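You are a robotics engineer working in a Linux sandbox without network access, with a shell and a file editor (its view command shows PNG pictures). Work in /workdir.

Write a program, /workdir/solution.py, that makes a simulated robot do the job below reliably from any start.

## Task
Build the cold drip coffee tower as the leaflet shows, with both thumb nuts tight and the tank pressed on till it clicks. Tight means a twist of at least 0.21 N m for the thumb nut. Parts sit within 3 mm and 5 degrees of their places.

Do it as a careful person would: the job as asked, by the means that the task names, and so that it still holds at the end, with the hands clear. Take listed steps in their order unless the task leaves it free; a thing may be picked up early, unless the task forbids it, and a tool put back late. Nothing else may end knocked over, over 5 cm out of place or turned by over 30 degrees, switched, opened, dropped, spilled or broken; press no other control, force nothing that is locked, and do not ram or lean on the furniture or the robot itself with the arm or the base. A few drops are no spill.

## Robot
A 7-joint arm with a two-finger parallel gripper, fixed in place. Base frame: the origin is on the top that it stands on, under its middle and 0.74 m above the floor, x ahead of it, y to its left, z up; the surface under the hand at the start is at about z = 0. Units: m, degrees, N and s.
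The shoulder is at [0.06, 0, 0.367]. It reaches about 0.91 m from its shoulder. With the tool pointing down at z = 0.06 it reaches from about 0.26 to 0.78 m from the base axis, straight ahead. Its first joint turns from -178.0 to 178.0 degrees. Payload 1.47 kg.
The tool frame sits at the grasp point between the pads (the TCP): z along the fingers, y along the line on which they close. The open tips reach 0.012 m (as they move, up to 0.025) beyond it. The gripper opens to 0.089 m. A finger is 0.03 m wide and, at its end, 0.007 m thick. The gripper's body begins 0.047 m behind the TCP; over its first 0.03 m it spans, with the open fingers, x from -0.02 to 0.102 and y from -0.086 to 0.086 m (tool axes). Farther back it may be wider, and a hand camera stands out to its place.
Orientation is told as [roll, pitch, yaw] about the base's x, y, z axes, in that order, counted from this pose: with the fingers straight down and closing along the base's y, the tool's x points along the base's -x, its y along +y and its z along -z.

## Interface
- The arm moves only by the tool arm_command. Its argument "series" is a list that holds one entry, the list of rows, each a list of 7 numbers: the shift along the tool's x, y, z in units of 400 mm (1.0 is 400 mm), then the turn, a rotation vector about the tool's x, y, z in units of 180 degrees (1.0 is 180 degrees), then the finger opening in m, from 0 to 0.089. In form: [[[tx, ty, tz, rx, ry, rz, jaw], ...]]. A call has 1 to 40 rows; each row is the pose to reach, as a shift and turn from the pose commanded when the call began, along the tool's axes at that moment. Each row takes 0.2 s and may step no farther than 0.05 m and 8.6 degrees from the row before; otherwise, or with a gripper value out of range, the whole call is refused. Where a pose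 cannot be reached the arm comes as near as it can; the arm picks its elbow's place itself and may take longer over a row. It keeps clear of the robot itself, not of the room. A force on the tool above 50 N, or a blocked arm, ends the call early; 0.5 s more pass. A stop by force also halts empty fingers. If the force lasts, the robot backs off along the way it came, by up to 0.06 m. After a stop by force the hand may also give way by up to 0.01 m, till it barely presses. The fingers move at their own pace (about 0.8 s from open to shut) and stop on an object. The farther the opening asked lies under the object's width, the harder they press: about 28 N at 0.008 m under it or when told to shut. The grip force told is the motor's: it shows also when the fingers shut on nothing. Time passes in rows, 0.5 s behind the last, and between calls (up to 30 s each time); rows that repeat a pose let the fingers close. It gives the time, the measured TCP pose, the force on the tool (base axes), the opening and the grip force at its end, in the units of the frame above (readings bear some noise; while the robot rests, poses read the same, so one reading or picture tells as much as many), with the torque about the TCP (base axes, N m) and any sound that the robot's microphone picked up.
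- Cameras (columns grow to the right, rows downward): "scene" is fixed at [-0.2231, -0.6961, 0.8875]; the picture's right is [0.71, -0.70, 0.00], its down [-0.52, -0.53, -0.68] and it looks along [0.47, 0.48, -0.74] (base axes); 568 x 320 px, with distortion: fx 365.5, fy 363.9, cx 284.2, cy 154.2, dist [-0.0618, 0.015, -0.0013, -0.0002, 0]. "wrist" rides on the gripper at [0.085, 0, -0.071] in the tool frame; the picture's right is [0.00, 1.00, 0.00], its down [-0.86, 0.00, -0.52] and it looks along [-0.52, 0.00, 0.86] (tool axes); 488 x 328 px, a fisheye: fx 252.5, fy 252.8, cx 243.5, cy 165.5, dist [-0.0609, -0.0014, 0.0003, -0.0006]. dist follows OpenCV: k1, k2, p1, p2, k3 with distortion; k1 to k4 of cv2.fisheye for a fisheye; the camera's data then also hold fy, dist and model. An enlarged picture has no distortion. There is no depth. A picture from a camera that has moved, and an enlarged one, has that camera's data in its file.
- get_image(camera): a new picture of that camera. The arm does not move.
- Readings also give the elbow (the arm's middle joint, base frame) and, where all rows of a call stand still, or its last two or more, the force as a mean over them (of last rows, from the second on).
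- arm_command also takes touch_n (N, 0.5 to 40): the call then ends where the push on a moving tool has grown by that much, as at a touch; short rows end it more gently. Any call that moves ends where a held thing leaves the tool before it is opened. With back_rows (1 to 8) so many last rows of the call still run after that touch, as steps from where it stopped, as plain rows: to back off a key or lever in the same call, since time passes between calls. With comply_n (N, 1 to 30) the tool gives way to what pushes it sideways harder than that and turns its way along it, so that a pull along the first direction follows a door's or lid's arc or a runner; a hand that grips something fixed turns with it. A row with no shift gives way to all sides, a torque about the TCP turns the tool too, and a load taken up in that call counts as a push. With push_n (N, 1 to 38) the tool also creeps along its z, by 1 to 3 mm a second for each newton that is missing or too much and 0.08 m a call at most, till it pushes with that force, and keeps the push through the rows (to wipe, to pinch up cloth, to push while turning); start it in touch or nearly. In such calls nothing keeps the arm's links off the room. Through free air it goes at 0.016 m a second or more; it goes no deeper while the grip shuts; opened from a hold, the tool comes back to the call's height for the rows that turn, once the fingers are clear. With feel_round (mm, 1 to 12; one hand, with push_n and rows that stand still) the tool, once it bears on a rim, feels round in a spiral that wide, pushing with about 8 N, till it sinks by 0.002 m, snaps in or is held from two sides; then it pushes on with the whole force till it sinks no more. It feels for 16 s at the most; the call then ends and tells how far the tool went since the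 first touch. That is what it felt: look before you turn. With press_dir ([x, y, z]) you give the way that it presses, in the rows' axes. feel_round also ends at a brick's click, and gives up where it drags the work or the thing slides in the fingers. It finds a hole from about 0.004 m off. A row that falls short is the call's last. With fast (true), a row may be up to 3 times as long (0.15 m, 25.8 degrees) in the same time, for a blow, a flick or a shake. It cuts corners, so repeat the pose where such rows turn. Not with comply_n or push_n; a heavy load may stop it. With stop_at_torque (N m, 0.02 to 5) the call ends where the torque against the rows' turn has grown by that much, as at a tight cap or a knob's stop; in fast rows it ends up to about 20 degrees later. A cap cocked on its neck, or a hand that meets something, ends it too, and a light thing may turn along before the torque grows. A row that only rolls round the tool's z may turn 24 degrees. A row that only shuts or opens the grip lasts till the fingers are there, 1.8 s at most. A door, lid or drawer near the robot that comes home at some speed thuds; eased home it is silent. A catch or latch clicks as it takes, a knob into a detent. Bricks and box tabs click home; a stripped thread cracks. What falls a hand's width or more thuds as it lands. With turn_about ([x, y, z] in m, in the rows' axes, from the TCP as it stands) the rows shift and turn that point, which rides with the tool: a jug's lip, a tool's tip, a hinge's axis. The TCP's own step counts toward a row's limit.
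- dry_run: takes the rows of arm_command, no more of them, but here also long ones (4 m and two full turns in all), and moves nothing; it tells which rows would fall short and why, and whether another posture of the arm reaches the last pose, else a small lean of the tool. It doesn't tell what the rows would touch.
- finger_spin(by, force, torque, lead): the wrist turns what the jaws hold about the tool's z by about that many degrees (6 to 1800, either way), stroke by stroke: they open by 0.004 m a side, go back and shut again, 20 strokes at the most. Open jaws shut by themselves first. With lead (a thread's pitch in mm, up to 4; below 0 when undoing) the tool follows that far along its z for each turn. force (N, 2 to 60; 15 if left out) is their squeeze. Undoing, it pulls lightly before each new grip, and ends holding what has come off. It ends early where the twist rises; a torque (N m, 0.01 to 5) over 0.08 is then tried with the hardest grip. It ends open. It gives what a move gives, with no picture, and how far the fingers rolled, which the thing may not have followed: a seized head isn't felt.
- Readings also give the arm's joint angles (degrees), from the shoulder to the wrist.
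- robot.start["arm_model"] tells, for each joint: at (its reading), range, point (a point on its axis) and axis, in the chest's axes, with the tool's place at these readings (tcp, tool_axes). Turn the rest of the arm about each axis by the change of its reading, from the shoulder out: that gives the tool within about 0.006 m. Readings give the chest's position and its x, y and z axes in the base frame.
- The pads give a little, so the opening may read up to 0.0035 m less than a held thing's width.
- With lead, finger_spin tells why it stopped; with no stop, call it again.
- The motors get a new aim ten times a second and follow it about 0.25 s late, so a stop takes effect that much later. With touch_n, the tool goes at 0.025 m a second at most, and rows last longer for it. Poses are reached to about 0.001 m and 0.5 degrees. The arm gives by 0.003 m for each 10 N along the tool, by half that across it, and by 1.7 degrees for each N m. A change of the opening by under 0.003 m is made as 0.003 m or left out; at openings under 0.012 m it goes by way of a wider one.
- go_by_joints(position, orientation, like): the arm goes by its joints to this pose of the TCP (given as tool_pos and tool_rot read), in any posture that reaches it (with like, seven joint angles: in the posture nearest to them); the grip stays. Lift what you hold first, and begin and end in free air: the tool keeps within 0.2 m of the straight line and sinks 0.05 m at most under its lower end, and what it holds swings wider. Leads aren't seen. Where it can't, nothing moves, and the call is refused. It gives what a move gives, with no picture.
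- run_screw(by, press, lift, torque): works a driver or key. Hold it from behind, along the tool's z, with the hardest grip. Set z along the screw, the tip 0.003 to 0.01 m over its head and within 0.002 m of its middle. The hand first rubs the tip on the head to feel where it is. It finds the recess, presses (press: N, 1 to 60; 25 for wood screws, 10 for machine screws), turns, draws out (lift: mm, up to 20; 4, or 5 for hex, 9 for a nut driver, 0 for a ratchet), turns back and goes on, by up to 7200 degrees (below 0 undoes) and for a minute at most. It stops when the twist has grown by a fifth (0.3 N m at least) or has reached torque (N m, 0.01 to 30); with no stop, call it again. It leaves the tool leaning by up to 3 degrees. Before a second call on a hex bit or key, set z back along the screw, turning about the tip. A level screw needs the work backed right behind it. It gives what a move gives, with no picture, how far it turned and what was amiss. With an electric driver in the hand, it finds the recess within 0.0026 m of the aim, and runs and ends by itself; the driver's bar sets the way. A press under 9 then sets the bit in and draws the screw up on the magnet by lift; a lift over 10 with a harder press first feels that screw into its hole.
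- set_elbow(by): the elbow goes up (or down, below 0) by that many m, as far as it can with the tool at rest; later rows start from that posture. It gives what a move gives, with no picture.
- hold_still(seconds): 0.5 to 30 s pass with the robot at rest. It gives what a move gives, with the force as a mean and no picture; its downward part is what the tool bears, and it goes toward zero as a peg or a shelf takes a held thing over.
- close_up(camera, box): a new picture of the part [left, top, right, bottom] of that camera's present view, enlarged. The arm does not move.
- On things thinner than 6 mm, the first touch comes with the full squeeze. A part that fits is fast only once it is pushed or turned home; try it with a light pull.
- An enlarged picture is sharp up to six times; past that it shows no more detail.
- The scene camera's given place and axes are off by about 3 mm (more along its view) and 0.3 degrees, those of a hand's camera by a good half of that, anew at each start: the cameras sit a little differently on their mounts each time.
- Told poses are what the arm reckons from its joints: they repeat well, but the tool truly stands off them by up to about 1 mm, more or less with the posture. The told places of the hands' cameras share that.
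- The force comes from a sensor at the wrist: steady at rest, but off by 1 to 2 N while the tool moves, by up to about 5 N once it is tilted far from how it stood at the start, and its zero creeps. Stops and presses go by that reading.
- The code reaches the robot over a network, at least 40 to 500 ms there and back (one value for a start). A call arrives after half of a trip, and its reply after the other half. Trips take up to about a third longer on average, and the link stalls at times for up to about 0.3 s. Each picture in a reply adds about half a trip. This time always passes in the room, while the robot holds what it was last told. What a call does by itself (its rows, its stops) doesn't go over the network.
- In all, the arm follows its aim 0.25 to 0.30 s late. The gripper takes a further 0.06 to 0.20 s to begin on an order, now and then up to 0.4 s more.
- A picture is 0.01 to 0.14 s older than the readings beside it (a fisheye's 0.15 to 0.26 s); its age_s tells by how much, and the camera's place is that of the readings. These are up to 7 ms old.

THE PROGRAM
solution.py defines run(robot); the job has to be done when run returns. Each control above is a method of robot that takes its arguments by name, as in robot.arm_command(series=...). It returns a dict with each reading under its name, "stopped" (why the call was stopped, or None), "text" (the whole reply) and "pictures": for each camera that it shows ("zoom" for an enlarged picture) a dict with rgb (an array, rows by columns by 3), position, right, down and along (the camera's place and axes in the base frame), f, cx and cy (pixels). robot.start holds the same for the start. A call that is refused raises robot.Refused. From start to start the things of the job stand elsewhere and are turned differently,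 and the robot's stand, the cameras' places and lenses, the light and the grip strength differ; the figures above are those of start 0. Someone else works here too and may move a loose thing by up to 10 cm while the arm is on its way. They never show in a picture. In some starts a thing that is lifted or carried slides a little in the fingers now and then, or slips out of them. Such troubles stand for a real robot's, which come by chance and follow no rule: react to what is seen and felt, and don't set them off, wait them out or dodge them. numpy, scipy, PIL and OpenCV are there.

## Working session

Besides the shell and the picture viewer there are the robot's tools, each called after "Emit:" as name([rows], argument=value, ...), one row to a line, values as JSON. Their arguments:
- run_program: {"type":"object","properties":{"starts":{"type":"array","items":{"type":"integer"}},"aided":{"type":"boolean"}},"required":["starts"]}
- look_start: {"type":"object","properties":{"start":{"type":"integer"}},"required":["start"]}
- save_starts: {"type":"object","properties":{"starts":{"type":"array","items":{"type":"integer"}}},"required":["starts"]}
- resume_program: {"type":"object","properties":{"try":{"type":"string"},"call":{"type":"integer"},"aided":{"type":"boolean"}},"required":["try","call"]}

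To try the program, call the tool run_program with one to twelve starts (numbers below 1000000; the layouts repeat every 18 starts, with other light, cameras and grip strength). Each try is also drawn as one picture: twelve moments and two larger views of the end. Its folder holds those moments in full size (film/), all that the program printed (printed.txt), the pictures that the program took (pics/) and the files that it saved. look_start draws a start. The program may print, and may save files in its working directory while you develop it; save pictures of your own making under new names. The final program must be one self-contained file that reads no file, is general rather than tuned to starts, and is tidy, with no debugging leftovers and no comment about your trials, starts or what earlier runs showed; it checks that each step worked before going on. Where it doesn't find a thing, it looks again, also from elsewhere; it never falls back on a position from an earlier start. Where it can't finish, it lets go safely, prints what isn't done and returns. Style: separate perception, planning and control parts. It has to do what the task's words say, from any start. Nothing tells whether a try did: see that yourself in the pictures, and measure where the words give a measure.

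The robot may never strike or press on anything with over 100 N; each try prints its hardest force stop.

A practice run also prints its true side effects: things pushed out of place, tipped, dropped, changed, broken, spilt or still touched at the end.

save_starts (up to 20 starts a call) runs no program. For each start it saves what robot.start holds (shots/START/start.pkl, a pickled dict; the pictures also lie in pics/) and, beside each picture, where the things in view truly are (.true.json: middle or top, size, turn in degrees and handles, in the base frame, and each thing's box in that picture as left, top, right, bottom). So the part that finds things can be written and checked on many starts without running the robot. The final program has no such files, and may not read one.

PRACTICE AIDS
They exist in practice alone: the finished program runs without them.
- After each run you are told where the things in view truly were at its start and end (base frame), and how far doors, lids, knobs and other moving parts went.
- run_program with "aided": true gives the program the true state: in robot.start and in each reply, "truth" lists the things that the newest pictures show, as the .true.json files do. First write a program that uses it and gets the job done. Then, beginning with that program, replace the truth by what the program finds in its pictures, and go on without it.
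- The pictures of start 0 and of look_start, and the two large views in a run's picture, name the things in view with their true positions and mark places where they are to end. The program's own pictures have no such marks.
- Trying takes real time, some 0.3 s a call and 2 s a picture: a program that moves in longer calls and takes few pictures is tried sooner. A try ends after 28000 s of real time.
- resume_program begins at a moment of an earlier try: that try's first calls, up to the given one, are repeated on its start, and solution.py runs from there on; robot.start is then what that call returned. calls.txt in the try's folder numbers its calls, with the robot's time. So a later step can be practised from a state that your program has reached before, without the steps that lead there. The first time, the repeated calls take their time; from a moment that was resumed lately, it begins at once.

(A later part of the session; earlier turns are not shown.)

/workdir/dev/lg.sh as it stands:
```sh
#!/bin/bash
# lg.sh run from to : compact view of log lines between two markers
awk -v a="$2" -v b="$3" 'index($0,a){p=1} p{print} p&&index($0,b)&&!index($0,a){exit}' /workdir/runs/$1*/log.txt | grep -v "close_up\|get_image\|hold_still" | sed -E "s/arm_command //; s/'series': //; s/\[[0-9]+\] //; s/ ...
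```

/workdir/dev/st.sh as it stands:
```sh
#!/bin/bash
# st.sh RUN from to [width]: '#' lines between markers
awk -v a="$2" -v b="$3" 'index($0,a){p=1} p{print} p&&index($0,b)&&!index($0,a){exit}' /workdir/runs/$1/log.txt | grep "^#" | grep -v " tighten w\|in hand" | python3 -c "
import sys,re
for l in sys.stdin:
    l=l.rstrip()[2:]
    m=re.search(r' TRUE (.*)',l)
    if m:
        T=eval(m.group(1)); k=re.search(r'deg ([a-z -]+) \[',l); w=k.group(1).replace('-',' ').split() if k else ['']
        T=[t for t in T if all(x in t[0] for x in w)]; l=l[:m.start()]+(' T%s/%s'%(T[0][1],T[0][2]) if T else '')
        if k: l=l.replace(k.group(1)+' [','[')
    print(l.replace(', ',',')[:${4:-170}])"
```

```bash
cd /workdir && echo 101; dev/st.sh 021_start101 "STEP 0" "STEP 3" | head -70; echo 104; dev/st.sh 021_start104 "STEP 9" "STEP 13" | grep -A7 -B3 "RECOVER Trouble the arm"
```

```text
101
=== STEP 0 long sleeve call 95
move 0.5s long sleeve [550.7,-62.2,62.2] t0.0 y0.0 hold 0 room 24.2 spot None
d018 _sight w1.44 ev0.99 len0.20 d [2.2,-0.1,0.1] 0.0deg [552.9,-62.3,62.3] t0.0 y120.0  T[0.552,-0.061,0.063]/0
d019 _sight w1.40 ev0.99 len0.23 d [1.4,0.6,-0.4] 0.0deg [552.1,-61.7,61.8] t0.0 y120.0  T[0.552,-0.061,0.063]/0
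d020 _gripped w1.26 ev0.89 len0.18 d [-0.1,0.0,-0.0] 0.0deg [552.3,-61.5,62.5] t0.0 y120.0  T[0.552,-0.062,0.063]/0
d021 check w1.29 ev0.92 len0.18 d [-0.0,-0.0,-0.1] 0.0deg [552.9,-61.5,181.9] t0.2 y119.9  T[0.553,-0.062,0.182]/1
d022 check w1.36 ev0.99 len0.19 d [0.4,-0.8,-0.5] 0.2deg [553.3,-62.2,181.5] t0.4 y119.9  T[0.553,-0.062,0.182]/1
d023 _sight_seat w1.33 ev0.86 len0.14 d [-0.9,-0.7,0.6] 0.1deg [140.8,-232.1,122.5] t0.0 y138.3 
d024 _sight_seat w1.34 ev0.87 len0.09 d [-0.0,0.0,-0.0] 0.0deg rod [193.1,-278.6,122.4] t0.0 y138.3
d025 check w1.31 ev0.90 len0.18 d [0.1,-0.2,-1.1] 0.0deg [228.4,-256.4,323.8] t0.1 y123.4  T[0.229,-0.258,0.325]/2
d026 check w1.38 ev1.00 len0.20 d [1.4,-2.1,0.3] 0.7deg [229.6,-258.3,325.3] t0.6 y123.4  T[0.229,-0.258,0.325]/2
insert False [-1.3,1.2,180.7]
d027 _sight_seat w1.39 ev0.92 len0.14 d [-0.0,0.2,-0.2] 0.1deg [140.8,-231.9,121.7] t0.0 y138.5 
d028 _sight_seat w1.38 ev0.91 len0.09 d [0.0,-0.0,0.0] 0.0deg rod [193.2,-278.3,121.7] t0.0 y138.5
d029 check w1.31 ev0.91 len0.19 d [-0.1,0.0,0.3] 0.0deg [227.8,-256.0,324.1] t0.1 y123.3  T[0.229,-0.258,0.325]/2
d030 check w1.38 ev1.00 len0.20 d [1.4,-2.2,1.1] 2.2deg [229.2,-258.2,324.9] t2.2 y123.3  T[0.229,-0.258,0.325]/2
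insert False [-0.5,0.2,188.8]
RECOVER Trouble the long sleeve does not go onto its seat
d031 check w1.18 ev0.78 len0.18 d [0.3,0.1,0.9] 0.0deg [-119.0,-260.1,173.2] t0.2 y70.5  T[-0.12,-0.262,0.174]/3
d032 check w1.33 ev0.94 len0.19 d [-0.4,-1.6,1.6] 1.2deg [-119.7,-261.7,174.0] t1.3 y70.5  T[-0.12,-0.262,0.174]/3
move 0.5s long sleeve [600.1,-12.6,61.9] t0.0 y0.0 hold 0 room 60.0 spot None
d033 _sight w1.45 ev1.00 len0.20 d [2.7,0.1,-0.0] 0.0deg [602.8,-12.5,61.8] t0.0 y135.0  T[0.601,-0.012,0.063]/0
d034 _sight w1.40 ev0.99 len0.23 d [2.2,0.5,-0.4] 0.0deg [602.3,-12.1,61.5] t0.0 y135.0  T[0.601,-0.012,0.063]/0
d035 _gripped w1.27 ev0.88 len0.18 d [-1.1,0.8,-0.0] 0.0deg [601.6,-10.9,62.5] t0.0 y135.0  T[0.602,-0.011,0.063]/0
d036 check w1.27 ev0.88 len0.18 d [0.1,0.0,-0.1] 0.0deg [601.8,-10.6,181.9] t0.2 y135.0  T[0.602,-0.011,0.182]/0
d037 check w1.37 ev0.98 len0.18 d [0.8,-0.8,-0.6] 0.1deg [602.6,-11.4,181.4] t0.0 y135.0  T[0.602,-0.011,0.182]/0
d038 _sight_seat w1.23 ev0.87 len0.20 d [-0.1,-1.1,0.6] 0.3deg [140.7,-232.9,122.5] t0.0 y138.7 
d039 _sight_seat w1.40 ev0.93 len0.09 d [-0.0,0.1,-0.8] 0.0deg rod [193.3,-279.0,121.8] t0.0 y138.7
d040 check w1.27 ev0.88 len0.18 d [0.1,-0.0,-0.1] 0.0deg [232.8,-276.2,324.9] t0.3 y93.4  T[0.232,-0.277,0.325]/0
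d041 check w1.40 ev1.00 len0.18 d [0.1,-1.1,-0.5] 0.1deg [232.8,-277.3,324.5] t0.4 y93.4  T[0.232,-0.277,0.325]/0
insert False [0.2,0.9,199.5]
d042 _sight_seat w1.25 ev0.89 len0.19 d [-0.1,0.1,0.1] 0.2deg [140.6,-232.9,121.9] t0.0 y138.9 
d043 _sight_seat w1.38 ev0.90 len0.09 d [-0.0,-0.0,0.1] 0.0deg rod [193.4,-278.9,122.0] t0.0 y138.9
d044 check w1.28 ev0.89 len0.18 d [0.0,-0.0,-0.1] 0.0deg [233.4,-276.2,325.4] t0.1 y93.5  T[0.233,-0.277,0.325]/0
d045 check w1.40 ev1.00 len0.18 d [0.1,-1.1,-0.5] 0.1deg [233.5,-277.2,325.0] t0.2 y93.5  T[0.233,-0.277,0.325]/0
insert True [-1.0,1.1,0.2]
d046 sits_right w1.21 ev0.97 len0.27 d [-0.5,-0.2,-1.0] 0.0deg [192.8,-279.1,74.0] t0.0 y138.9  T[0.193,-0.279,0.075]/0
=== STEP 1 long sleeve call 240
move 0.6s long sleeve [-120.0,-260.0,52.5] t0.0 y70.3 hold 0 room 32.4 spot None
d047 _sight w1.48 ev0.99 len0.28 d [0.3,-0.5,-0.5] 0.0deg [-119.7,-260.5,52.0] t0.0 y70.3  T[-0.12,-0.261,0.053]/0
d048 _sight w1.44 ev0.99 len0.27 d [0.2,-0.6,-0.1] 0.0deg [-119.8,-260.6,52.4] t0.0 y70.3  T[-0.12,-0.261,0.053]/0
d049 _gripped w1.39 ev0.98 len0.18 d [-0.2,0.3,-0.0] 0.0deg [-119.4,-260.5,52.5] t0.0 y70.3  T[-0.119,-0.261,0.053]/0
d050 check w1.30 ev0.89 len0.18 d [0.4,-0.1,-0.1] 0.0deg [-136.1,-285.6,172.2] t0.0 y70.3  T[-0.136,-0.286,0.173]/0
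d051 check w1.33 ev0.92 len0.18 d [0.4,0.0,-0.0] 0.0deg [-136.1,-285.4,172.3] t0.0 y70.3  T[-0.136,-0.286,0.173]/0
d052 _sight_seat w1.23 ev0.85 len0.18 d [0.3,0.3,0.4] 0.4deg [141.0,-232.6,122.3] t0.0 y138.5 
d053 _sight_seat w1.25 ev0.86 len0.12 d [0.0,0.0,-0.0] 0.0deg rod [88.5,-186.2,122.2] t0.0 y138.5
d054 check w1.35 ev0.98 len0.18 d [0.2,-0.1,-0.1] 0.0deg [124.0,-205.1,324.6] t0.2 y64.1  T[0.124,-0.204,0.325]/0
d055 check w1.35 ev0.98 len0.18 d [0.1,-0.1,-0.2] 0.4deg [124.0,-205.1,324.5] t0.3 y64.1  T[0.124,-0.204,0.325]/0
insert True [-0.3,0.1,-0.6]
d056 sits_right w1.23 ev0.98 len0.27 d [0.5,-0.3,-0.7] 0.0deg [89.0,-186.5,74.5] t0.0 y138.5  T[0.089,-0.186,0.075]/0
=== STEP 2 carafe call 280
move 10.0s carafe [147.9,-606.0,36.9] t0.0 y0.0 hold 5 room 36.9 spot None
d057 _sight w0.92 ev0.70 len0.44 d [-0.4,-0.2,0.4] 0.0deg [147.5,-606.2,37.3] t0.0 y135.0  T[0.15,-0.607,0.037]/0
d058 _sight w0.98 ev0.71 len0.44 d [-0.1,0.2,-0.4] 0.0deg [147.8,-605.9,36.4] t0.0 y135.0  T[0.15,-0.607,0.037]/0
d059 _gripped w0.93 ev0.77 len0.40 d [0.4,-0.5,-0.0] 0.0deg [148.6,-605.9,37.4] t0.0 y135.0  T[0.15,-0.607,0.037]/0
d060 check w1.01 ev0.79 len0.39 d [-0.4,0.1,0.0] 0.0deg [148.2,-605.5,156.9] t0.1 y135.0  T[0.15,-0.606,0.157]/0
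d061 check w1.05 ev0.82 len0.39 d [-0.5,0.2,-0.7] 0.2deg [148.1,-605.4,156.2] t0.2 y135.0  T[0.15,-0.606,0.157]/0
d062 _sight_seat w1.41 ev0.92 len0.10 d [-0.0,-0.6,0.3] 0.4deg [140.9,-233.2,122.1] t0.0 y138.9 
d063 check w0.98 ev0.81 len0.39 d [-0.2,-0.5,0.1] 0.0deg [170.1,-259.0,310.3] t0.2 y-131.4  T[0.171,-0.258,0.31]/0
d064 check w1.00 ev0.84 len0.39 d [-0.2,-0.4,-0.3] 0.2deg [170.1,-258.9,309.9] t0.2 y-131.4  T[0.171,-0.258,0.31]/0
insert True [0.1,-0.3,-0.2]
d065 sits_right w0.78 ev0.74 len0.44 d [-0.2,-0.2,-0.9] 0.3deg [140.8,-233.4,59.2] t0.3 y138.9  T[0.142,-0.233,0.059]/0
d066 sits_right w0.80 ev0.74 len0.44 d [0.8,0.7,-0.6] 1.8deg [141.8,-232.5,59.5] t1.8 y138.9  T[0.142,-0.233,0.059]/0
=== STEP 3 wide-hole shelf call 313
104
RECOVER Trouble the collar is not held so that it can be built in
!! travel Trouble the arm was stopped: the held thing left the tool; the commanded pose is now the measured one
!! _recover Trouble the arm was stopped: the held thing left the tool; the commanded pose is now the measured one
RECOVER Trouble the arm was stopped: the held thing left the tool; the commanded pose is now the measured one
guess 0.3s 1 False collar [361.8,304.0,3.9] t0.0 y-0.0 d134
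d135 identify 1.3s [362.0,304.0,4.0] collar [361.1,303.6,4.4] t0.0 y0.0 ev0.00
move 0.6s collar [361.1,303.6,4.4] t0.0 y0.0 hold 0 room 37.8 spot None
d136 _sight w1.46 ev0.99 len0.16 d [0.2,0.4,-0.8] 0.0deg [361.4,304.0,3.6] t0.0 y-135.0  T[0.361,0.305,0.004]/0
d137 _sight w1.41 ev0.97 len0.16 d [0.0,0.2,-1.5] 0.0deg [361.2,303.8,2.9] t0.0 y-135.0  T[0.361,0.305,0.004]/0
d138 _gripped w1.18 ev0.98 len0.11 d [0.3,0.9,-0.0] 0.0deg [361.7,304.5,4.0] t0.0 y-135.0  T[0.361,0.304,0.004]/0
d139 check w1.38 ev0.99 len0.11 d [-0.0,-0.0,0.0] 0.0deg [362.0,304.5,123.9] t0.0 y-135.0  T[0.361,0.304,0.124]/0
```

```bash
cd /workdir && dev/lg.sh 021_start101 "d026 check" "d027" 210 | grep -v "^#"; echo; dev/lg.sh 021_start101 "d041 check" "d042" 210 | grep -v "^#";  echo; dev/lg.sh 021_start101 "d045 check" "d046" 210 | grep -v "^#"; echo; dev/lg.sh 021_start96 "d026 check" "d027" 210 | grep -v "^#"
```

```text
125 {'2 rows->[-1.3,41,-1.1,-0.1,0,-0.1,9]'} 196.3 [0.1929,-0.2782,0.359] [-0.1,-44.7,123.6] [0.2,-0.2,-0.7] [0.05,0.05,0] 0.0194 27.1 
126 {'1 rows->[16.6,0,16.8,0,0,0,9]','touch_n': 4} 198.0 [0.1933,-0.2786,0.3352] [-0.1,-44.7,123.6] [0.1,-0.2,-0.2] [0.01,0,-0.02] 0.0194 26.9 
127 {'9 rows->[8.4,0,8.5,0,0,0,9]','touch_n': 4} 200.3 [0.1933,-0.2784,0.327] [-0.1,-44.8,123.6] [-0.4,0.1,0.4] [0.05,0.02,-0.03] 0.0194 27.4 stopped in row 8: TOUCH
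128 {'3 rows->[2.7,0,2.7,0,0,0,9]','touch_n': 8} 201.9 [0.1933,-0.2783,0.327] [-0.1,-44.8,123.6] [-0.5,0.1,0.8] [0.02,-0.01,-0.04] 0.0194 26.7 stopped in row 3: TOUCH
129 {'1 rows->[-3.6,-0,-3.7,0,0,0,9]'} 202.8 [0.1931,-0.2781,0.3317] [-0.1,-44.7,123.6] [0,0,-0.3] [-0.01,0.01,-0.01] 0.0194 27.4 
130 {'1 rows->[0.9,0,-0.8,0,0,0,9]'} 203.7 [0.1938,-0.2802,0.3317] [-0.1,-44.7,123.6] [-0.1,-0.1,-0.3] [0,-0.01,-0.02] 0.0194 27.0 
131 {'7 rows->[6.3,0,6.4,0,0,0,9]','touch_n': 4} 205.8 [0.194,-0.2799,0.3275] [-0.1,-44.8,123.6] [0.1,0.2,0.3] [0.04,0.04,0] 0.0194 27.2 stopped in row 7: TOUCH
132 {'3 rows->[3.1,0,3.1,0,0,0,9]','touch_n': 8} 207.2 [0.1941,-0.28,0.3275] [-0.1,-44.7,123.6] [0.2,-0.2,0.2] [0.04,0.03,-0.01] 0.0194 27.8 stopped in row 3: TOUCH
133 {'1 rows->[-3.3,-0,-3.3,0,0,0,9]'} 208.1 [0.1937,-0.2795,0.3321] [-0.1,-44.7,123.6] [0,-0.3,-0.5] [0.05,0.02,-0.02] 0.0194 27.1 
134 {'1 rows->[-1.7,-0,1.7,0,0,0,9]'} 209.0 [0.1926,-0.2774,0.332] [-0.1,-44.7,123.6] [0,-0.1,-0.4] [0.01,0.01,-0.01] 0.0194 27.6 
135 {'7 rows->[6.3,0,6.4,0,0,0,9]','touch_n': 4} 211.1 [0.1924,-0.2774,0.3228] [-0.1,-44.8,123.6] [-0.2,0.1,-0.3] [-0.01,0.02,-0.01] 0.0194 27.3 
136 {'6 rows->[145.8,0.1,147,0,0,0,9]','touch_n': 6} 213.5 [0.1917,-0.2771,0.2921] [0.1,-45,123.5] [-0.1,-0.1,-0.5] [0.04,0.05,0] 0.0194 27.3 stopped in row 2: TOUCH
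137 {'5 rows->[123.9,0,124.9,0,0,0,9]','touch_n': 10} 214.8 [0.1918,-0.2772,0.2889] [0.2,-45.1,123.4] [-1.8,1.3,0.2] [0.05,0.1,-0.01] 0.0194 27.7 stopped in row 1: TOUCH
138 {'2 rows->[-49.2,-0,-49.6,0,0,0,9]'} 215.9 [0.1921,-0.2772,0.3592] [0,-44.9,123.5] [0,-0.2,-0.4] [0.03,0,-0.02] 0.0194 28.0 
139 go_by_joints {} 217.0 [0.194,-0.2783,0.3579] [0,-44.9,123.5] [0.1,-0.2,-0.1] [0,0,-0.02] 0.0194 27.4 
140 {'1 rows->[-0,40,-0,0,0,-0,9]'} 218.0 [0.1605,-0.3001,0.3573] [0,-44.9,123.5] [-0.1,0,-0.4] [0,-0.01,-0.02] 0.0194 27.8 
144 {'2 rows->[0,-80,0,0,0,-0,9]'} 220.9 [0.2275,-0.2556,0.3569] [0.1,-44.9,123.4] [-0.1,-0.2,-0.2] [0,-0.01,-0.02] 0.0194 27.1 

197 {'1 rows->[0.6,39.9,-0.5,-0.2,-0,-0.2,9]'} 301.8 [0.1938,-0.2816,0.3563] [-0.3,-45.3,94.1] [0.6,0.3,-0.5] [-0.03,0.06,0.06] 0.0209 28.1 
198 {'1 rows->[16.7,0,16.7,0,0,0,9]','touch_n': 4} 303.4 [0.1942,-0.2811,0.3326] [-0.3,-45.3,94.1] [0.1,0,-0.6] [0.01,0,0] 0.0209 27.7 
199 {'9 rows->[8.5,0,8.5,0,0,0,9]','touch_n': 4} 305.4 [0.1943,-0.2815,0.3277] [-0.3,-45.3,94.1] [0.2,-0.1,0.5] [-0.03,0.01,0.01] 0.0209 27.8 stopped in row 6: TOUCH
200 {'5 rows->[4.8,0,4.8,0,0,0,9]','touch_n': 8} 306.9 [0.1943,-0.2816,0.3277] [-0.3,-45.3,94] [0.2,0,0.1] [0,0.03,0.02] 0.0209 28.0 stopped in row 4: TOUCH
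201 {'1 rows->[-2.1,-0,-2.1,0,0,0,9]'} 307.8 [0.1941,-0.2804,0.3308] [-0.3,-45.3,94.1] [0.3,0,-0.2] [-0.02,0.03,0.02] 0.0209 27.9 
202 {'1 rows->[0.8,0,-0.8,0,0,0,9]'} 308.7 [0.1944,-0.2817,0.3305] [-0.3,-45.3,94] [0.3,-0.1,-0.4] [0.01,0.03,0.02] 0.0209 28.3 
203 {'7 rows->[7,0,6.9,0,0,0,9]','touch_n': 4} 310.4 [0.1944,-0.282,0.3276] [-0.3,-45.3,94.1] [0.4,0,0.4] [-0.01,0.03,0.02] 0.0209 27.3 stopped in row 5: TOUCH
204 {'5 rows->[4.8,0,4.7,0,0,0,9]','touch_n': 8} 311.8 [0.1944,-0.2822,0.3276] [-0.3,-45.3,94] [0.2,0.3,0.1] [0,0.04,0.02] 0.0209 28.2 stopped in row 4: TOUCH
205 {'1 rows->[-2.2,-0,-2.2,0,0,0,9]'} 312.7 [0.1945,-0.282,0.3306] [-0.3,-45.3,94.1] [0.3,-0.1,-0.5] [0.02,0.03,0.02] 0.0209 27.6 
206 {'1 rows->[-1.7,0,1.7,0,0,0,9]'} 313.6 [0.1943,-0.2799,0.3306] [-0.3,-45.2,94.1] [0.2,-0.1,-0.5] [0.01,0.02,0] 0.0209 27.7 
207 {'7 rows->[7,0,6.9,0,0,0,9]','touch_n': 4} 315.4 [0.1936,-0.2795,0.326] [-0.2,-45.3,94] [-0.2,-0.1,-0.9] [0.07,0.09,0.03] 0.0209 28.1 stopped in row 5: TOUCH
208 {'4 rows->[3.6,0,3.6,0,0,0,9]','touch_n': 8} 316.9 [0.1938,-0.2796,0.3217] [0,-45.3,93.9] [-1.1,-0.3,0] [0.03,0.1,0] 0.0209 27.5 
209 {'6 rows->[146.6,0.3,146.1,0,0,0,9]','touch_n': 6} 318.6 [0.1935,-0.2796,0.3058] [-0.2,-45.2,94] [-0.1,-0.2,-0.6] [0.04,0.08,0.03] 0.0209 27.1 stopped in row 1: TOUCH
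210 {'5 rows->[135.9,0.3,135.5,0,0,0,9]','touch_n': 10} 319.8 [0.1938,-0.2803,0.3054] [0.1,-45.5,93.7] [0.1,-0.1,-0.5] [0.03,0.01,0] 0.0209 27.9 stopped in row 1: TOUCH
211 {'2 rows->[-36.2,-0.1,-36.1,0,0,0,9]'} 321.0 [0.1945,-0.2795,0.357] [0,-45.3,93.9] [0.2,-0.1,-0.6] [0.02,0.02,0.01] 0.0209 27.8 
212 go_by_joints {} 322.2 [0.1937,-0.2806,0.3566] [0,-45.2,93.8] [0.1,0,-0.7] [0.02,0.01,0] 0.0209 28.0 
213 {'1 rows->[-0,40,-0,-0,-0,-0,9]'} 323.2 [0.1537,-0.2829,0.3565] [0,-45.2,93.5] [0.1,-0.2,-0.1] [-0.02,0.02,-0.01] 0.0209 28.1 
217 {'2 rows->[0.1,-80,0.1,-0,-0,-0,9]'} 326.9 [0.2331,-0.2781,0.3571] [0,-45.2,93.5] [0,-0.1,-0.4] [0.01,-0.01,-0.01] 0.0209 28.0 

222 {'1 rows->[0.4,39.9,-0.6,-0.3,-0,-0.3,9]'} 331.1 [0.1927,-0.2814,0.357] [-0.1,-45.2,94.1] [0.6,-0.2,-0.4] [0.01,0.07,0.06] 0.0209 27.8 
223 {'1 rows->[16.7,0,16.7,0,0,0,9]','touch_n': 4} 332.8 [0.1927,-0.2811,0.3324] [0,-45.2,94.1] [0.3,-0.2,-0.4] [0.01,0.03,0.02] 0.0209 28.1 
224 {'9 rows->[8.5,0,8.5,0,0,0,9]','touch_n': 4} 334.9 [0.193,-0.2809,0.3265] [0,-45.3,94.1] [0.4,0.3,0.3] [0.06,0.01,0.01] 0.0209 27.6 stopped in row 7: TOUCH
225 {'4 rows->[3.8,0,3.8,0,0,0,9]','touch_n': 8} 336.4 [0.193,-0.2807,0.3263] [0,-45.3,94.1] [0.2,0.2,0] [0.1,0.02,0.01] 0.0209 28.1 stopped in row 4: TOUCH
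226 {'1 rows->[-2.7,-0,-2.7,0,0,0,9]'} 337.3 [0.1928,-0.2812,0.3297] [0,-45.1,94.1] [0.1,-0.3,-0.6] [0.05,0.01,0] 0.0209 27.7 
227 {'1 rows->[0.8,0,-0.8,0,0,0,9]'} 338.2 [0.193,-0.283,0.3297] [0,-45.2,94.1] [0.1,-0.3,-0.7] [0.05,0,0] 0.0209 28.2 
228 {'7 rows->[6.4,0,6.4,0,0,0,9]','touch_n': 4} 339.9 [0.193,-0.283,0.3278] [0,-45.2,94.1] [0.3,-0.3,0.1] [0.07,0.04,0.03] 0.0209 27.9 stopped in row 5: TOUCH
229 {'5 rows->[4.7,0,4.7,0,0,0,9]','touch_n': 8} 341.3 [0.193,-0.2831,0.3278] [0,-45.2,94.1] [0.1,-0.2,0] [0.07,0.01,0] 0.0209 28.2 stopped in row 4: TOUCH
230 {'1 rows->[-2.1,-0,-2.1,0,0,0,9]'} 342.2 [0.193,-0.2824,0.3303] [0,-45.2,94.1] [0.1,-0.1,-0.4] [0.01,0,0] 0.0209 27.6 
231 {'1 rows->[-1.7,0,1.7,0,0,0,9]'} 343.1 [0.1932,-0.2802,0.3303] [0,-45.2,94.1] [0,-0.3,-0.5] [0.04,0,-0.01] 0.0209 28.1 
232 {'7 rows->[6.9,0,6.8,0,0,0,9]','touch_n': 4} 345.3 [0.1935,-0.2803,0.321] [0,-45.2,94.1] [0.2,-0.3,-0.3] [0.02,0.01,0.01] 0.0209 28.2 
233 {'6 rows->[146.6,0.3,146.1,0,0,0,9]','touch_n': 6} 354.2 [0.1928,-0.2801,0.1137] [0.1,-45.1,94] [0,-0.1,-0.5] [0.04,0.02,0.02] 0.0209 28.0 
234 {'9 rows->[9.2,0,9.2,0,0,0,9]','touch_n': 6} 356.5 [0.1927,-0.28,0.1063] [0.1,-45.2,94] [0.3,-0.2,0.6] [0.05,0.06,0.04] 0.0209 27.8 stopped in row 8: TOUCH
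235 {'1 rows->[0,0,0,0,0,0,28]'} 357.8 [0.1926,-0.2799,0.1062] [0.1,-45.2,94] [0.3,-0.3,-0.1] [0.01,0.03,0.02] 0.0277 0.1 mean force: [0.31,-0.23,-0.15]
236 {'1 rows->[-14.2,-0,-14.1,0,0,0,28]'} 358.9 [0.1933,-0.2797,0.1265] [0.1,-45.1,94] [0.1,-0.3,-0.4] [0.04,0.02,0] 0.0277 0.1 
239 {'6 rows->[-163.2,-0.4,-162.7,0,0,0,28]'} 363.1 [0.1934,-0.2806,0.3566] [0,-45.2,94.1] [0.1,0.1,-0.5] [0.02,0.01,0] 0.0277 0.1 

118 {'2 rows->[-0.4,40.5,-3.5,-0,2.6,-0,9]'} 191.5 [0.2603,-0.3487,0.3608] [0.1,-42.5,136.5] [0,0.2,0.4] [-0.07,-0.03,0] 0.0207 28.0 
119 {'1 rows->[16.4,0,17.9,0,0,0,9]','touch_n': 4} 193.3 [0.2603,-0.3491,0.3368] [0.1,-42.5,136.5] [0,0.1,0.2] [-0.04,-0.02,0] 0.0207 27.8 
120 {'9 rows->[8.1,0,8.8,0,0,0,9]','touch_n': 4} 196.0 [0.2604,-0.3492,0.3279] [0.1,-42.5,136.5] [-0.3,-0.1,0.9] [0.01,-0.03,-0.04] 0.0207 28.0 stopped in row 9: TOUCH
121 {'2 rows->[2,0,2.2,0,0,0,9]','touch_n': 8} 197.3 [0.2605,-0.3493,0.3279] [0,-42.6,136.5] [-0.7,0.9,7.9] [0.12,0.04,-0.03] 0.0207 28.1 
122 {'1 rows->[-4.1,0,-4.5,0,0,0,9]'} 198.3 [0.2595,-0.3487,0.3309] [0.1,-42.5,136.5] [0,-0.2,-0.1] [0.01,0,-0.03] 0.0207 27.7 
123 {'1 rows->[-1.2,-0.2,-3,0.1,-0.1,-0,9]'} 199.4 [0.2611,-0.3502,0.3338] [0.1,-42.5,136.5] [-0.1,-0.1,0.2] [-0.03,-0.03,-0.03] 0.0207 28.2 
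124 {'1 rows->[0.4,-0.4,-0.4,0.1,0.1,-0,9]'} 200.5 [0.2619,-0.3495,0.3335] [0.1,-42.5,136.5] [-0.2,0,0.1] [-0.03,-0.03,-0.03] 0.0207 27.7 
125 {'7 rows->[6.1,0,6.6,0,0,0,9]','touch_n': 4} 202.8 [0.262,-0.3499,0.328] [0.1,-42.5,136.5] [-0.1,-0.1,0.8] [-0.01,-0.01,-0.03] 0.0207 28.6 stopped in row 7: TOUCH
126 {'3 rows->[2.1,0,2.2,0,0,0,9]','touch_n': 8} 204.2 [0.2621,-0.35,0.328] [0.1,-42.7,136.5] [-0.6,1.2,7.7] [0.09,0.07,-0.03] 0.0207 27.9 
127 {'1 rows->[-4,0,-4.4,0,0,0,9]'} 205.3 [0.2619,-0.3499,0.3312] [0.1,-42.5,136.5] [-0.1,0.1,0] [-0.02,-0.01,-0.02] 0.0207 28.0 
128 {'1 rows->[-1.7,-0.1,-2.2,-0,-0.2,-0,9]'} 206.4 [0.2619,-0.3495,0.3343] [0.1,-42.5,136.5] [-0.3,0,0] [-0.01,-0.04,-0.04] 0.0207 28.3 
129 {'1 rows->[-2.6,0.2,2.4,0.2,0.2,-0,9]'} 207.4 [0.2596,-0.3473,0.3339] [-0.6,-42.5,136.5] [0,-0.2,-0.2] [0.02,0,-0.04] 0.0207 27.6 
130 {'7 rows->[6.1,0,6.6,0,0,0,9]','touch_n': 4} 209.8 [0.2596,-0.348,0.3279] [-0.6,-42.5,136.5] [0.2,0,0.8] [0,0.02,0] 0.0207 28.0 stopped in row 7: TOUCH
131 {'2 rows->[2,0,2.2,0,0,0,9]','touch_n': 8} 211.0 [0.2595,-0.3478,0.3279] [-0.6,-42.3,136.5] [0.3,0,7.1] [0.03,0.02,-0.01] 0.0207 28.1 
132 {'1 rows->[-4.1,-0,-4.5,0,0,0,9]'} 212.1 [0.2596,-0.3478,0.3309] [-0.6,-42.4,136.5] [0.2,-0.1,0.2] [-0.02,0.01,-0.01] 0.0207 28.0 
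133 {'1 rows->[-2.1,0,-2.2,0,0.1,-0,9]'} 213.1 [0.2593,-0.3476,0.3337] [-0.6,-42.5,136.5] [0,0,0.1] [-0.02,-0.01,-0.02] 0.0207 27.7 
134 {'1 rows->[1.3,1.1,-1.2,-0.5,-0.2,-0,9]'} 214.2 [0.2599,-0.3495,0.3337] [0.1,-42.5,136.5] [0,-0.1,0.2] [-0.03,-0.02,-0.03] 0.0207 27.8 
135 {'7 rows->[6.1,0,6.6,0,0,0,9]','touch_n': 4} 216.5 [0.2601,-0.3498,0.328] [0.1,-42.5,136.5] [-0.3,0.2,0.9] [-0.03,-0.02,-0.02] 0.0207 28.0 stopped in row 7: TOUCH
136 {'3 rows->[2.1,0,2.2,0,0,0,9]','touch_n': 8} 218.0 [0.2601,-0.3498,0.3279] [0.1,-42.6,136.5] [-0.5,0.8,8.1] [0.06,0.01,-0.01] 0.0207 27.8 
137 {'1 rows->[-4.1,0,-4.5,0,0,0,9]'} 219.1 [0.2592,-0.3489,0.3308] [0.1,-42.5,136.5] [-0.2,0.2,0.4] [-0.06,-0.05,-0.02] 0.0207 27.5 
138 {'1 rows->[-1.2,0,-3.2,0,-0.1,-0,9]'} 220.1 [0.2607,-0.3504,0.3336] [0,-43.1,136.6] [-0.2,0.2,0.1] [-0.03,-0.02,-0.03] 0.0207 27.8 
139 {'1 rows->[-0.1,-2.1,0.1,0.2,0.1,-0,9]'} 221.2 [0.2624,-0.3492,0.334] [0,-43,136.6] [-0.1,0.2,0.3] [-0.07,-0.03,-0.02] 0.0207 27.3 
140 {'7 rows->[6.1,0,6.6,0,0,0,9]','touch_n': 4} 223.5 [0.2619,-0.349,0.3279] [0,-43,136.6] [0.1,0,1] [-0.04,-0.02,-0.01] 0.0207 27.6 stopped in row 7: TOUCH
141 {'2 rows->[2,0,2.2,0,0,0,9]','touch_n': 8} 224.8 [0.262,-0.3492,0.3279] [0,-43.1,136.6] [-0.6,1.2,7.9] [0.07,0.04,-0.02] 0.0207 28.0 
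142 {'1 rows->[-4.1,0,-4.4,0,0,0,9]'} 225.8 [0.2614,-0.3483,0.3307] [0,-43,136.6] [-0.1,-0.1,0.5] [-0.03,-0.06,-0.04] 0.0207 28.3 
143 {'1 rows->[-1.4,0.2,-3.1,-0,-0.1,0,9]'} 226.9 [0.2622,-0.3495,0.3341] [0,-43,136.6] [-0.3,0.2,0.4] [-0.06,-0.06,-0.03] 0.0207 27.9 
144 {'1 rows->[-1.7,1.8,1.6,0.1,0.6,0,9]'} 228.0 [0.259,-0.3489,0.334] [-0.6,-42.5,137] [0,-0.1,0.3] [-0.03,-0.04,-0.04] 0.0207 27.8 
145 {'7 rows->[6.1,0,6.6,0,0,0,9]','touch_n': 4} 230.4 [0.2592,-0.3495,0.3279] [-0.6,-42.5,137] [-0.1,0.4,1] [-0.07,-0.04,0] 0.0207 27.9 stopped in row 7: TOUCH
146 {'2 rows->[2,0,2.2,0,0,0,9]','touch_n': 8} 231.7 [0.2592,-0.3496,0.3279] [-0.6,-42.6,137] [-0.7,1.4,7.9] [0.06,0.03,-0.01] 0.0207 28.0 
147 {'1 rows->[-4.1,-0,-4.5,0,0,0,9]'} 232.7 [0.2598,-0.3496,0.3309] [-0.6,-42.4,137] [-0.3,0.2,0] [-0.03,-0.04,-0.03] 0.0207 27.7 
148 {'1 rows->[-2.4,0.4,-2,0,-0.2,0,9]'} 233.8 [0.2586,-0.3485,0.3339] [-0.6,-42.5,137] [0.1,0.1,0.4] [-0.06,-0.03,-0.01] 0.0207 27.8 
149 {'1 rows->[-0.4,-2.5,0.4,-0.2,0.1,0.3,9]'} 234.8 [0.2605,-0.3473,0.3339] [0.1,-42.5,136.5] [-0.1,0.3,0.6] [-0.08,-0.06,0] 0.0207 28.0 
150 {'7 rows->[6.1,0,6.6,0,0,0,9]','touch_n': 4} 237.2 [0.2603,-0.3473,0.328] [0.1,-42.6,136.5] [-0.6,0.5,0.8] [-0.06,-0.07,-0.02] 0.0207 28.1 stopped in row 7: TOUCH
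151 {'3 rows->[2.1,0,2.2,0,0,0,9]','touch_n': 8} 238.6 [0.2603,-0.3474,0.328] [0.1,-42.6,136.5] [-1.1,1.7,8] [0.05,0,-0.01] 0.0207 28.0 
152 {'1 rows->[-4,0,-4.4,0,0,0,9]'} 239.8 [0.2605,-0.3471,0.3308] [0.1,-42.5,136.1] [0.1,0.2,0.7] [-0.08,-0.04,0.01] 0.0207 28.2 
153 {'1 rows->[-2.1,0.4,-2.4,-0.3,-0.1,-0.3,9]'} 240.8 [0.2602,-0.3473,0.3337] [0.1,-42.5,136.5] [-0.1,0.2,0.2] [-0.06,-0.03,-0.01] 0.0207 27.6 
154 {'1 rows->[1.9,1.9,-1.8,0.2,0.1,-0,9]'} 241.9 [0.2603,-0.3507,0.3337] [0.1,-42.5,136.5] [-0.3,0,0.5] [-0.05,-0.08,-0.04] 0.0207 27.5 
155 {'7 rows->[6.1,0,6.6,0,0,0,9]','touch_n': 4} 244.2 [0.2604,-0.3507,0.3279] [0.1,-42.5,136.5] [-0.3,0.5,1.3] [-0.08,-0.06,0] 0.0207 27.4 stopped in row 7: TOUCH
156 {'2 rows->[2,0,2.2,0,0,0,9]','touch_n': 8} 245.5 [0.2605,-0.3509,0.3279] [0.1,-42.6,136.5] [-1,1.7,8.1] [0.03,0,0] 0.0207 27.6 
157 {'1 rows->[-4.1,0,-4.5,0,0,0,9]'} 246.5 [0.2606,-0.3507,0.3311] [0.1,-42.4,136.5] [-0.4,0.5,0.1] [-0.08,-0.06,-0.01] 0.0207 27.9 
158 {'1 rows->[-1.9,0.2,-2.1,0,-0.2,-0,9]'} 247.6 [0.2605,-0.3507,0.3339] [0.1,-42.5,136.5] [-0.3,0.2,0.1] [-0.05,-0.04,-0.01] 0.0207 27.5 
159 {'1 rows->[0,-2.6,-0,0.2,0.1,-0,9]'} 248.7 [0.2625,-0.3485,0.3336] [0.1,-42.5,136.5] [-0.2,0.2,0.4] [-0.06,-0.06,-0.01] 0.0207 27.3 
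160 {'7 rows->[6.1,0,6.6,0,0,0,9]','touch_n': 4} 251.1 [0.2626,-0.3488,0.3278] [0.1,-42.5,136.5] [-0.2,0.3,1.1] [-0.06,-0.05,-0.01] 0.0207 27.9 stopped in row 7: TOUCH
161 {'2 rows->[1.9,0,2.1,0,0,0,9]','touch_n': 8} 252.3 [0.2627,-0.349,0.3278] [0.1,-42.6,136.5] [-0.8,1.3,8.2] [0.07,0.02,-0.02] 0.0207 27.9 
162 {'1 rows->[-4.2,0,-4.5,0,0,0,9]'} 253.4 [0.262,-0.3481,0.3309] [0.1,-42.5,136.5] [-0.3,-0.1,0.6] [-0.05,-0.08,-0.05] 0.0207 28.2 
163 {'1 rows->[-1.2,0.2,-3,0,-0.1,-0,9]'} 254.4 [0.2626,-0.3491,0.3343] [0.1,-42.5,136.5] [-0.2,0.5,0.4] [-0.11,-0.06,0] 0.0207 27.3 
164 {'1 rows->[0.3,1.4,-0.2,0.2,0.1,-0,9]'} 255.5 [0.2626,-0.3505,0.3339] [-0.6,-42.5,137] [-0.4,0.1,0.2] [-0.04,-0.06,-0.04] 0.0207 28.1 
165 {'7 rows->[6.1,0,6.6,0,0,0,9]','touch_n': 4} 257.9 [0.2623,-0.3513,0.3281] [-0.6,-42.5,137] [-0.3,0.5,1.4] [-0.09,-0.06,-0.01] 0.0207 28.1 stopped in row 7: TOUCH
166 {'3 rows->[2.1,0,2.3,0,0,0,9]','touch_n': 8} 259.3 [0.2623,-0.3513,0.3281] [-0.6,-42.5,137] [-0.5,1.2,7.9] [0.02,0.02,-0.01] 0.0207 27.7 
167 {'1 rows->[-4,-0,-4.3,0,0,0,9]'} 260.4 [0.262,-0.351,0.3311] [-0.5,-42.4,136.9] [-0.3,0.2,0.5] [-0.06,-0.07,-0.02] 0.0207 28.5 
168 {'1 rows->[-1.6,-0,-2.4,0,-0.1,-0.1,9]'} 261.5 [0.2618,-0.3507,0.3341] [-0.6,-42.4,137] [-0.1,-0.1,0.5] [-0.02,-0.03,-0.04] 0.0207 27.6 
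169 {'1 rows->[-3.8,0.4,3.5,-0.2,-0,0.3,9]'} 262.5 [0.2583,-0.3477,0.3335] [0.1,-43,136] [0.3,0,0.3] [-0.03,0,0.01] 0.0207 28.0 
170 {'7 rows->[6.1,0,6.6,0,0,0,9]','touch_n': 4} 264.9 [0.2582,-0.3482,0.3279] [0,-43,136] [-0.1,0,1.3] [-0.04,-0.05,-0.04] 0.0207 28.1 stopped in row 7: TOUCH
171 {'2 rows->[2,0,2.2,0,0,0,9]','touch_n': 8} 266.4 [0.2582,-0.3482,0.3279] [0,-43,136.1] [0.2,0,1.1] [-0.02,-0.04,-0.02] 0.0207 28.2 stopped in row 2: TOUCH
172 {'1 rows->[-4.1,-0,-4.5,0,0,0,9]'} 267.5 [0.2582,-0.3479,0.3337] [0.1,-43,136] [-0.4,0.4,0.4] [-0.09,-0.07,-0.02] 0.0207 27.9 
173 {'1 rows->[0,-2.1,0,0,0,0,9]'} 268.6 [0.2592,-0.3459,0.3338] [0,-43,136.1] [-0.1,0.1,0.6] [-0.07,-0.07,-0.02] 0.0207 28.0 
174 {'7 rows->[6.1,0,6.6,0,0,0,9]','touch_n': 4} 271.0 [0.2605,-0.3463,0.328] [0.1,-43,136.1] [-0.3,0.2,1] [-0.04,-0.03,-0.02] 0.0207 27.9 stopped in row 7: TOUCH
175 {'3 rows->[2.1,0,2.2,0,0,0,9]','touch_n': 8} 272.7 [0.2605,-0.3464,0.328] [0,-43,136.1] [-0.1,0.2,0.8] [-0.01,-0.01,-0.02] 0.0207 28.7 stopped in row 3: TOUCH
176 {'1 rows->[-4,-0,-4.4,0,0,0,9]'} 273.8 [0.2596,-0.3454,0.3332] [0.1,-43,136] [-0.4,0.7,0.7] [-0.12,-0.09,-0.01] 0.0207 28.1 
177 {'1 rows->[-0.4,1,0.4,0,0,0,9]'} 274.9 [0.2589,-0.3465,0.334] [0.1,-43,136] [-0.2,0.3,0.5] [-0.07,-0.04,0] 0.0207 27.3 
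178 {'7 rows->[6.1,0,6.6,0,0,0,9]','touch_n': 4} 277.3 [0.2586,-0.3458,0.3268] [0,-43.1,136.1] [-0.7,0.8,0.4] [0.02,-0.03,-0.03] 0.0207 27.7 stopped in row 7: TOUCH
179 {'6 rows->[141.2,0.3,153.9,0,0,0,9]','touch_n': 6} 278.6 [0.2585,-0.3456,0.3264] [0,-43,136.1] [-0.2,0.3,0.3] [-0.06,-0.04,-0.01] 0.0207 28.2 stopped in row 1: TOUCH
180 {'6 rows->[140.9,0.3,153.6,0,0,0,9]','touch_n': 10} 287.8 [0.2579,-0.3464,0.1184] [0.1,-42.6,136] [0.1,-0.2,0.4] [-0.02,-0.02,-0.02] 0.0207 28.3 
181 {'9 rows->[8.8,0,9.6,0,0,0,9]','touch_n': 10} 290.4 [0.2577,-0.3465,0.1061] [0,-42.6,136] [-0.5,0.4,3.8] [-0.01,-0.06,-0.02] 0.0207 28.0 
182 {'1 rows->[0,0,0,0,0,0,28]'} 291.9 [0.2571,-0.3456,0.1051] [0,-42.6,136.5] [-0.2,0.1,0.5] [-0.06,-0.05,-0.02] 0.0286 0.0 mean force: [-0.12,0.14,1.26]
183 {'1 rows->[-13.5,-0,-14.7,0,0,0,28]'} 293.0 [0.2576,-0.3457,0.1249] [0,-42.6,136.5] [0,0.2,0.6] [-0.07,-0.05,0] 0.0286 0.0 
186 {'6 rows->[-159.7,-0.3,-174.1,0,0,0,28]'} 296.8 [0.2586,-0.3465,0.3617] [-0.1,-42.6,136.3] [0.2,0.1,0] [-0.02,0.02,0.01] 0.0286 0.1 
```

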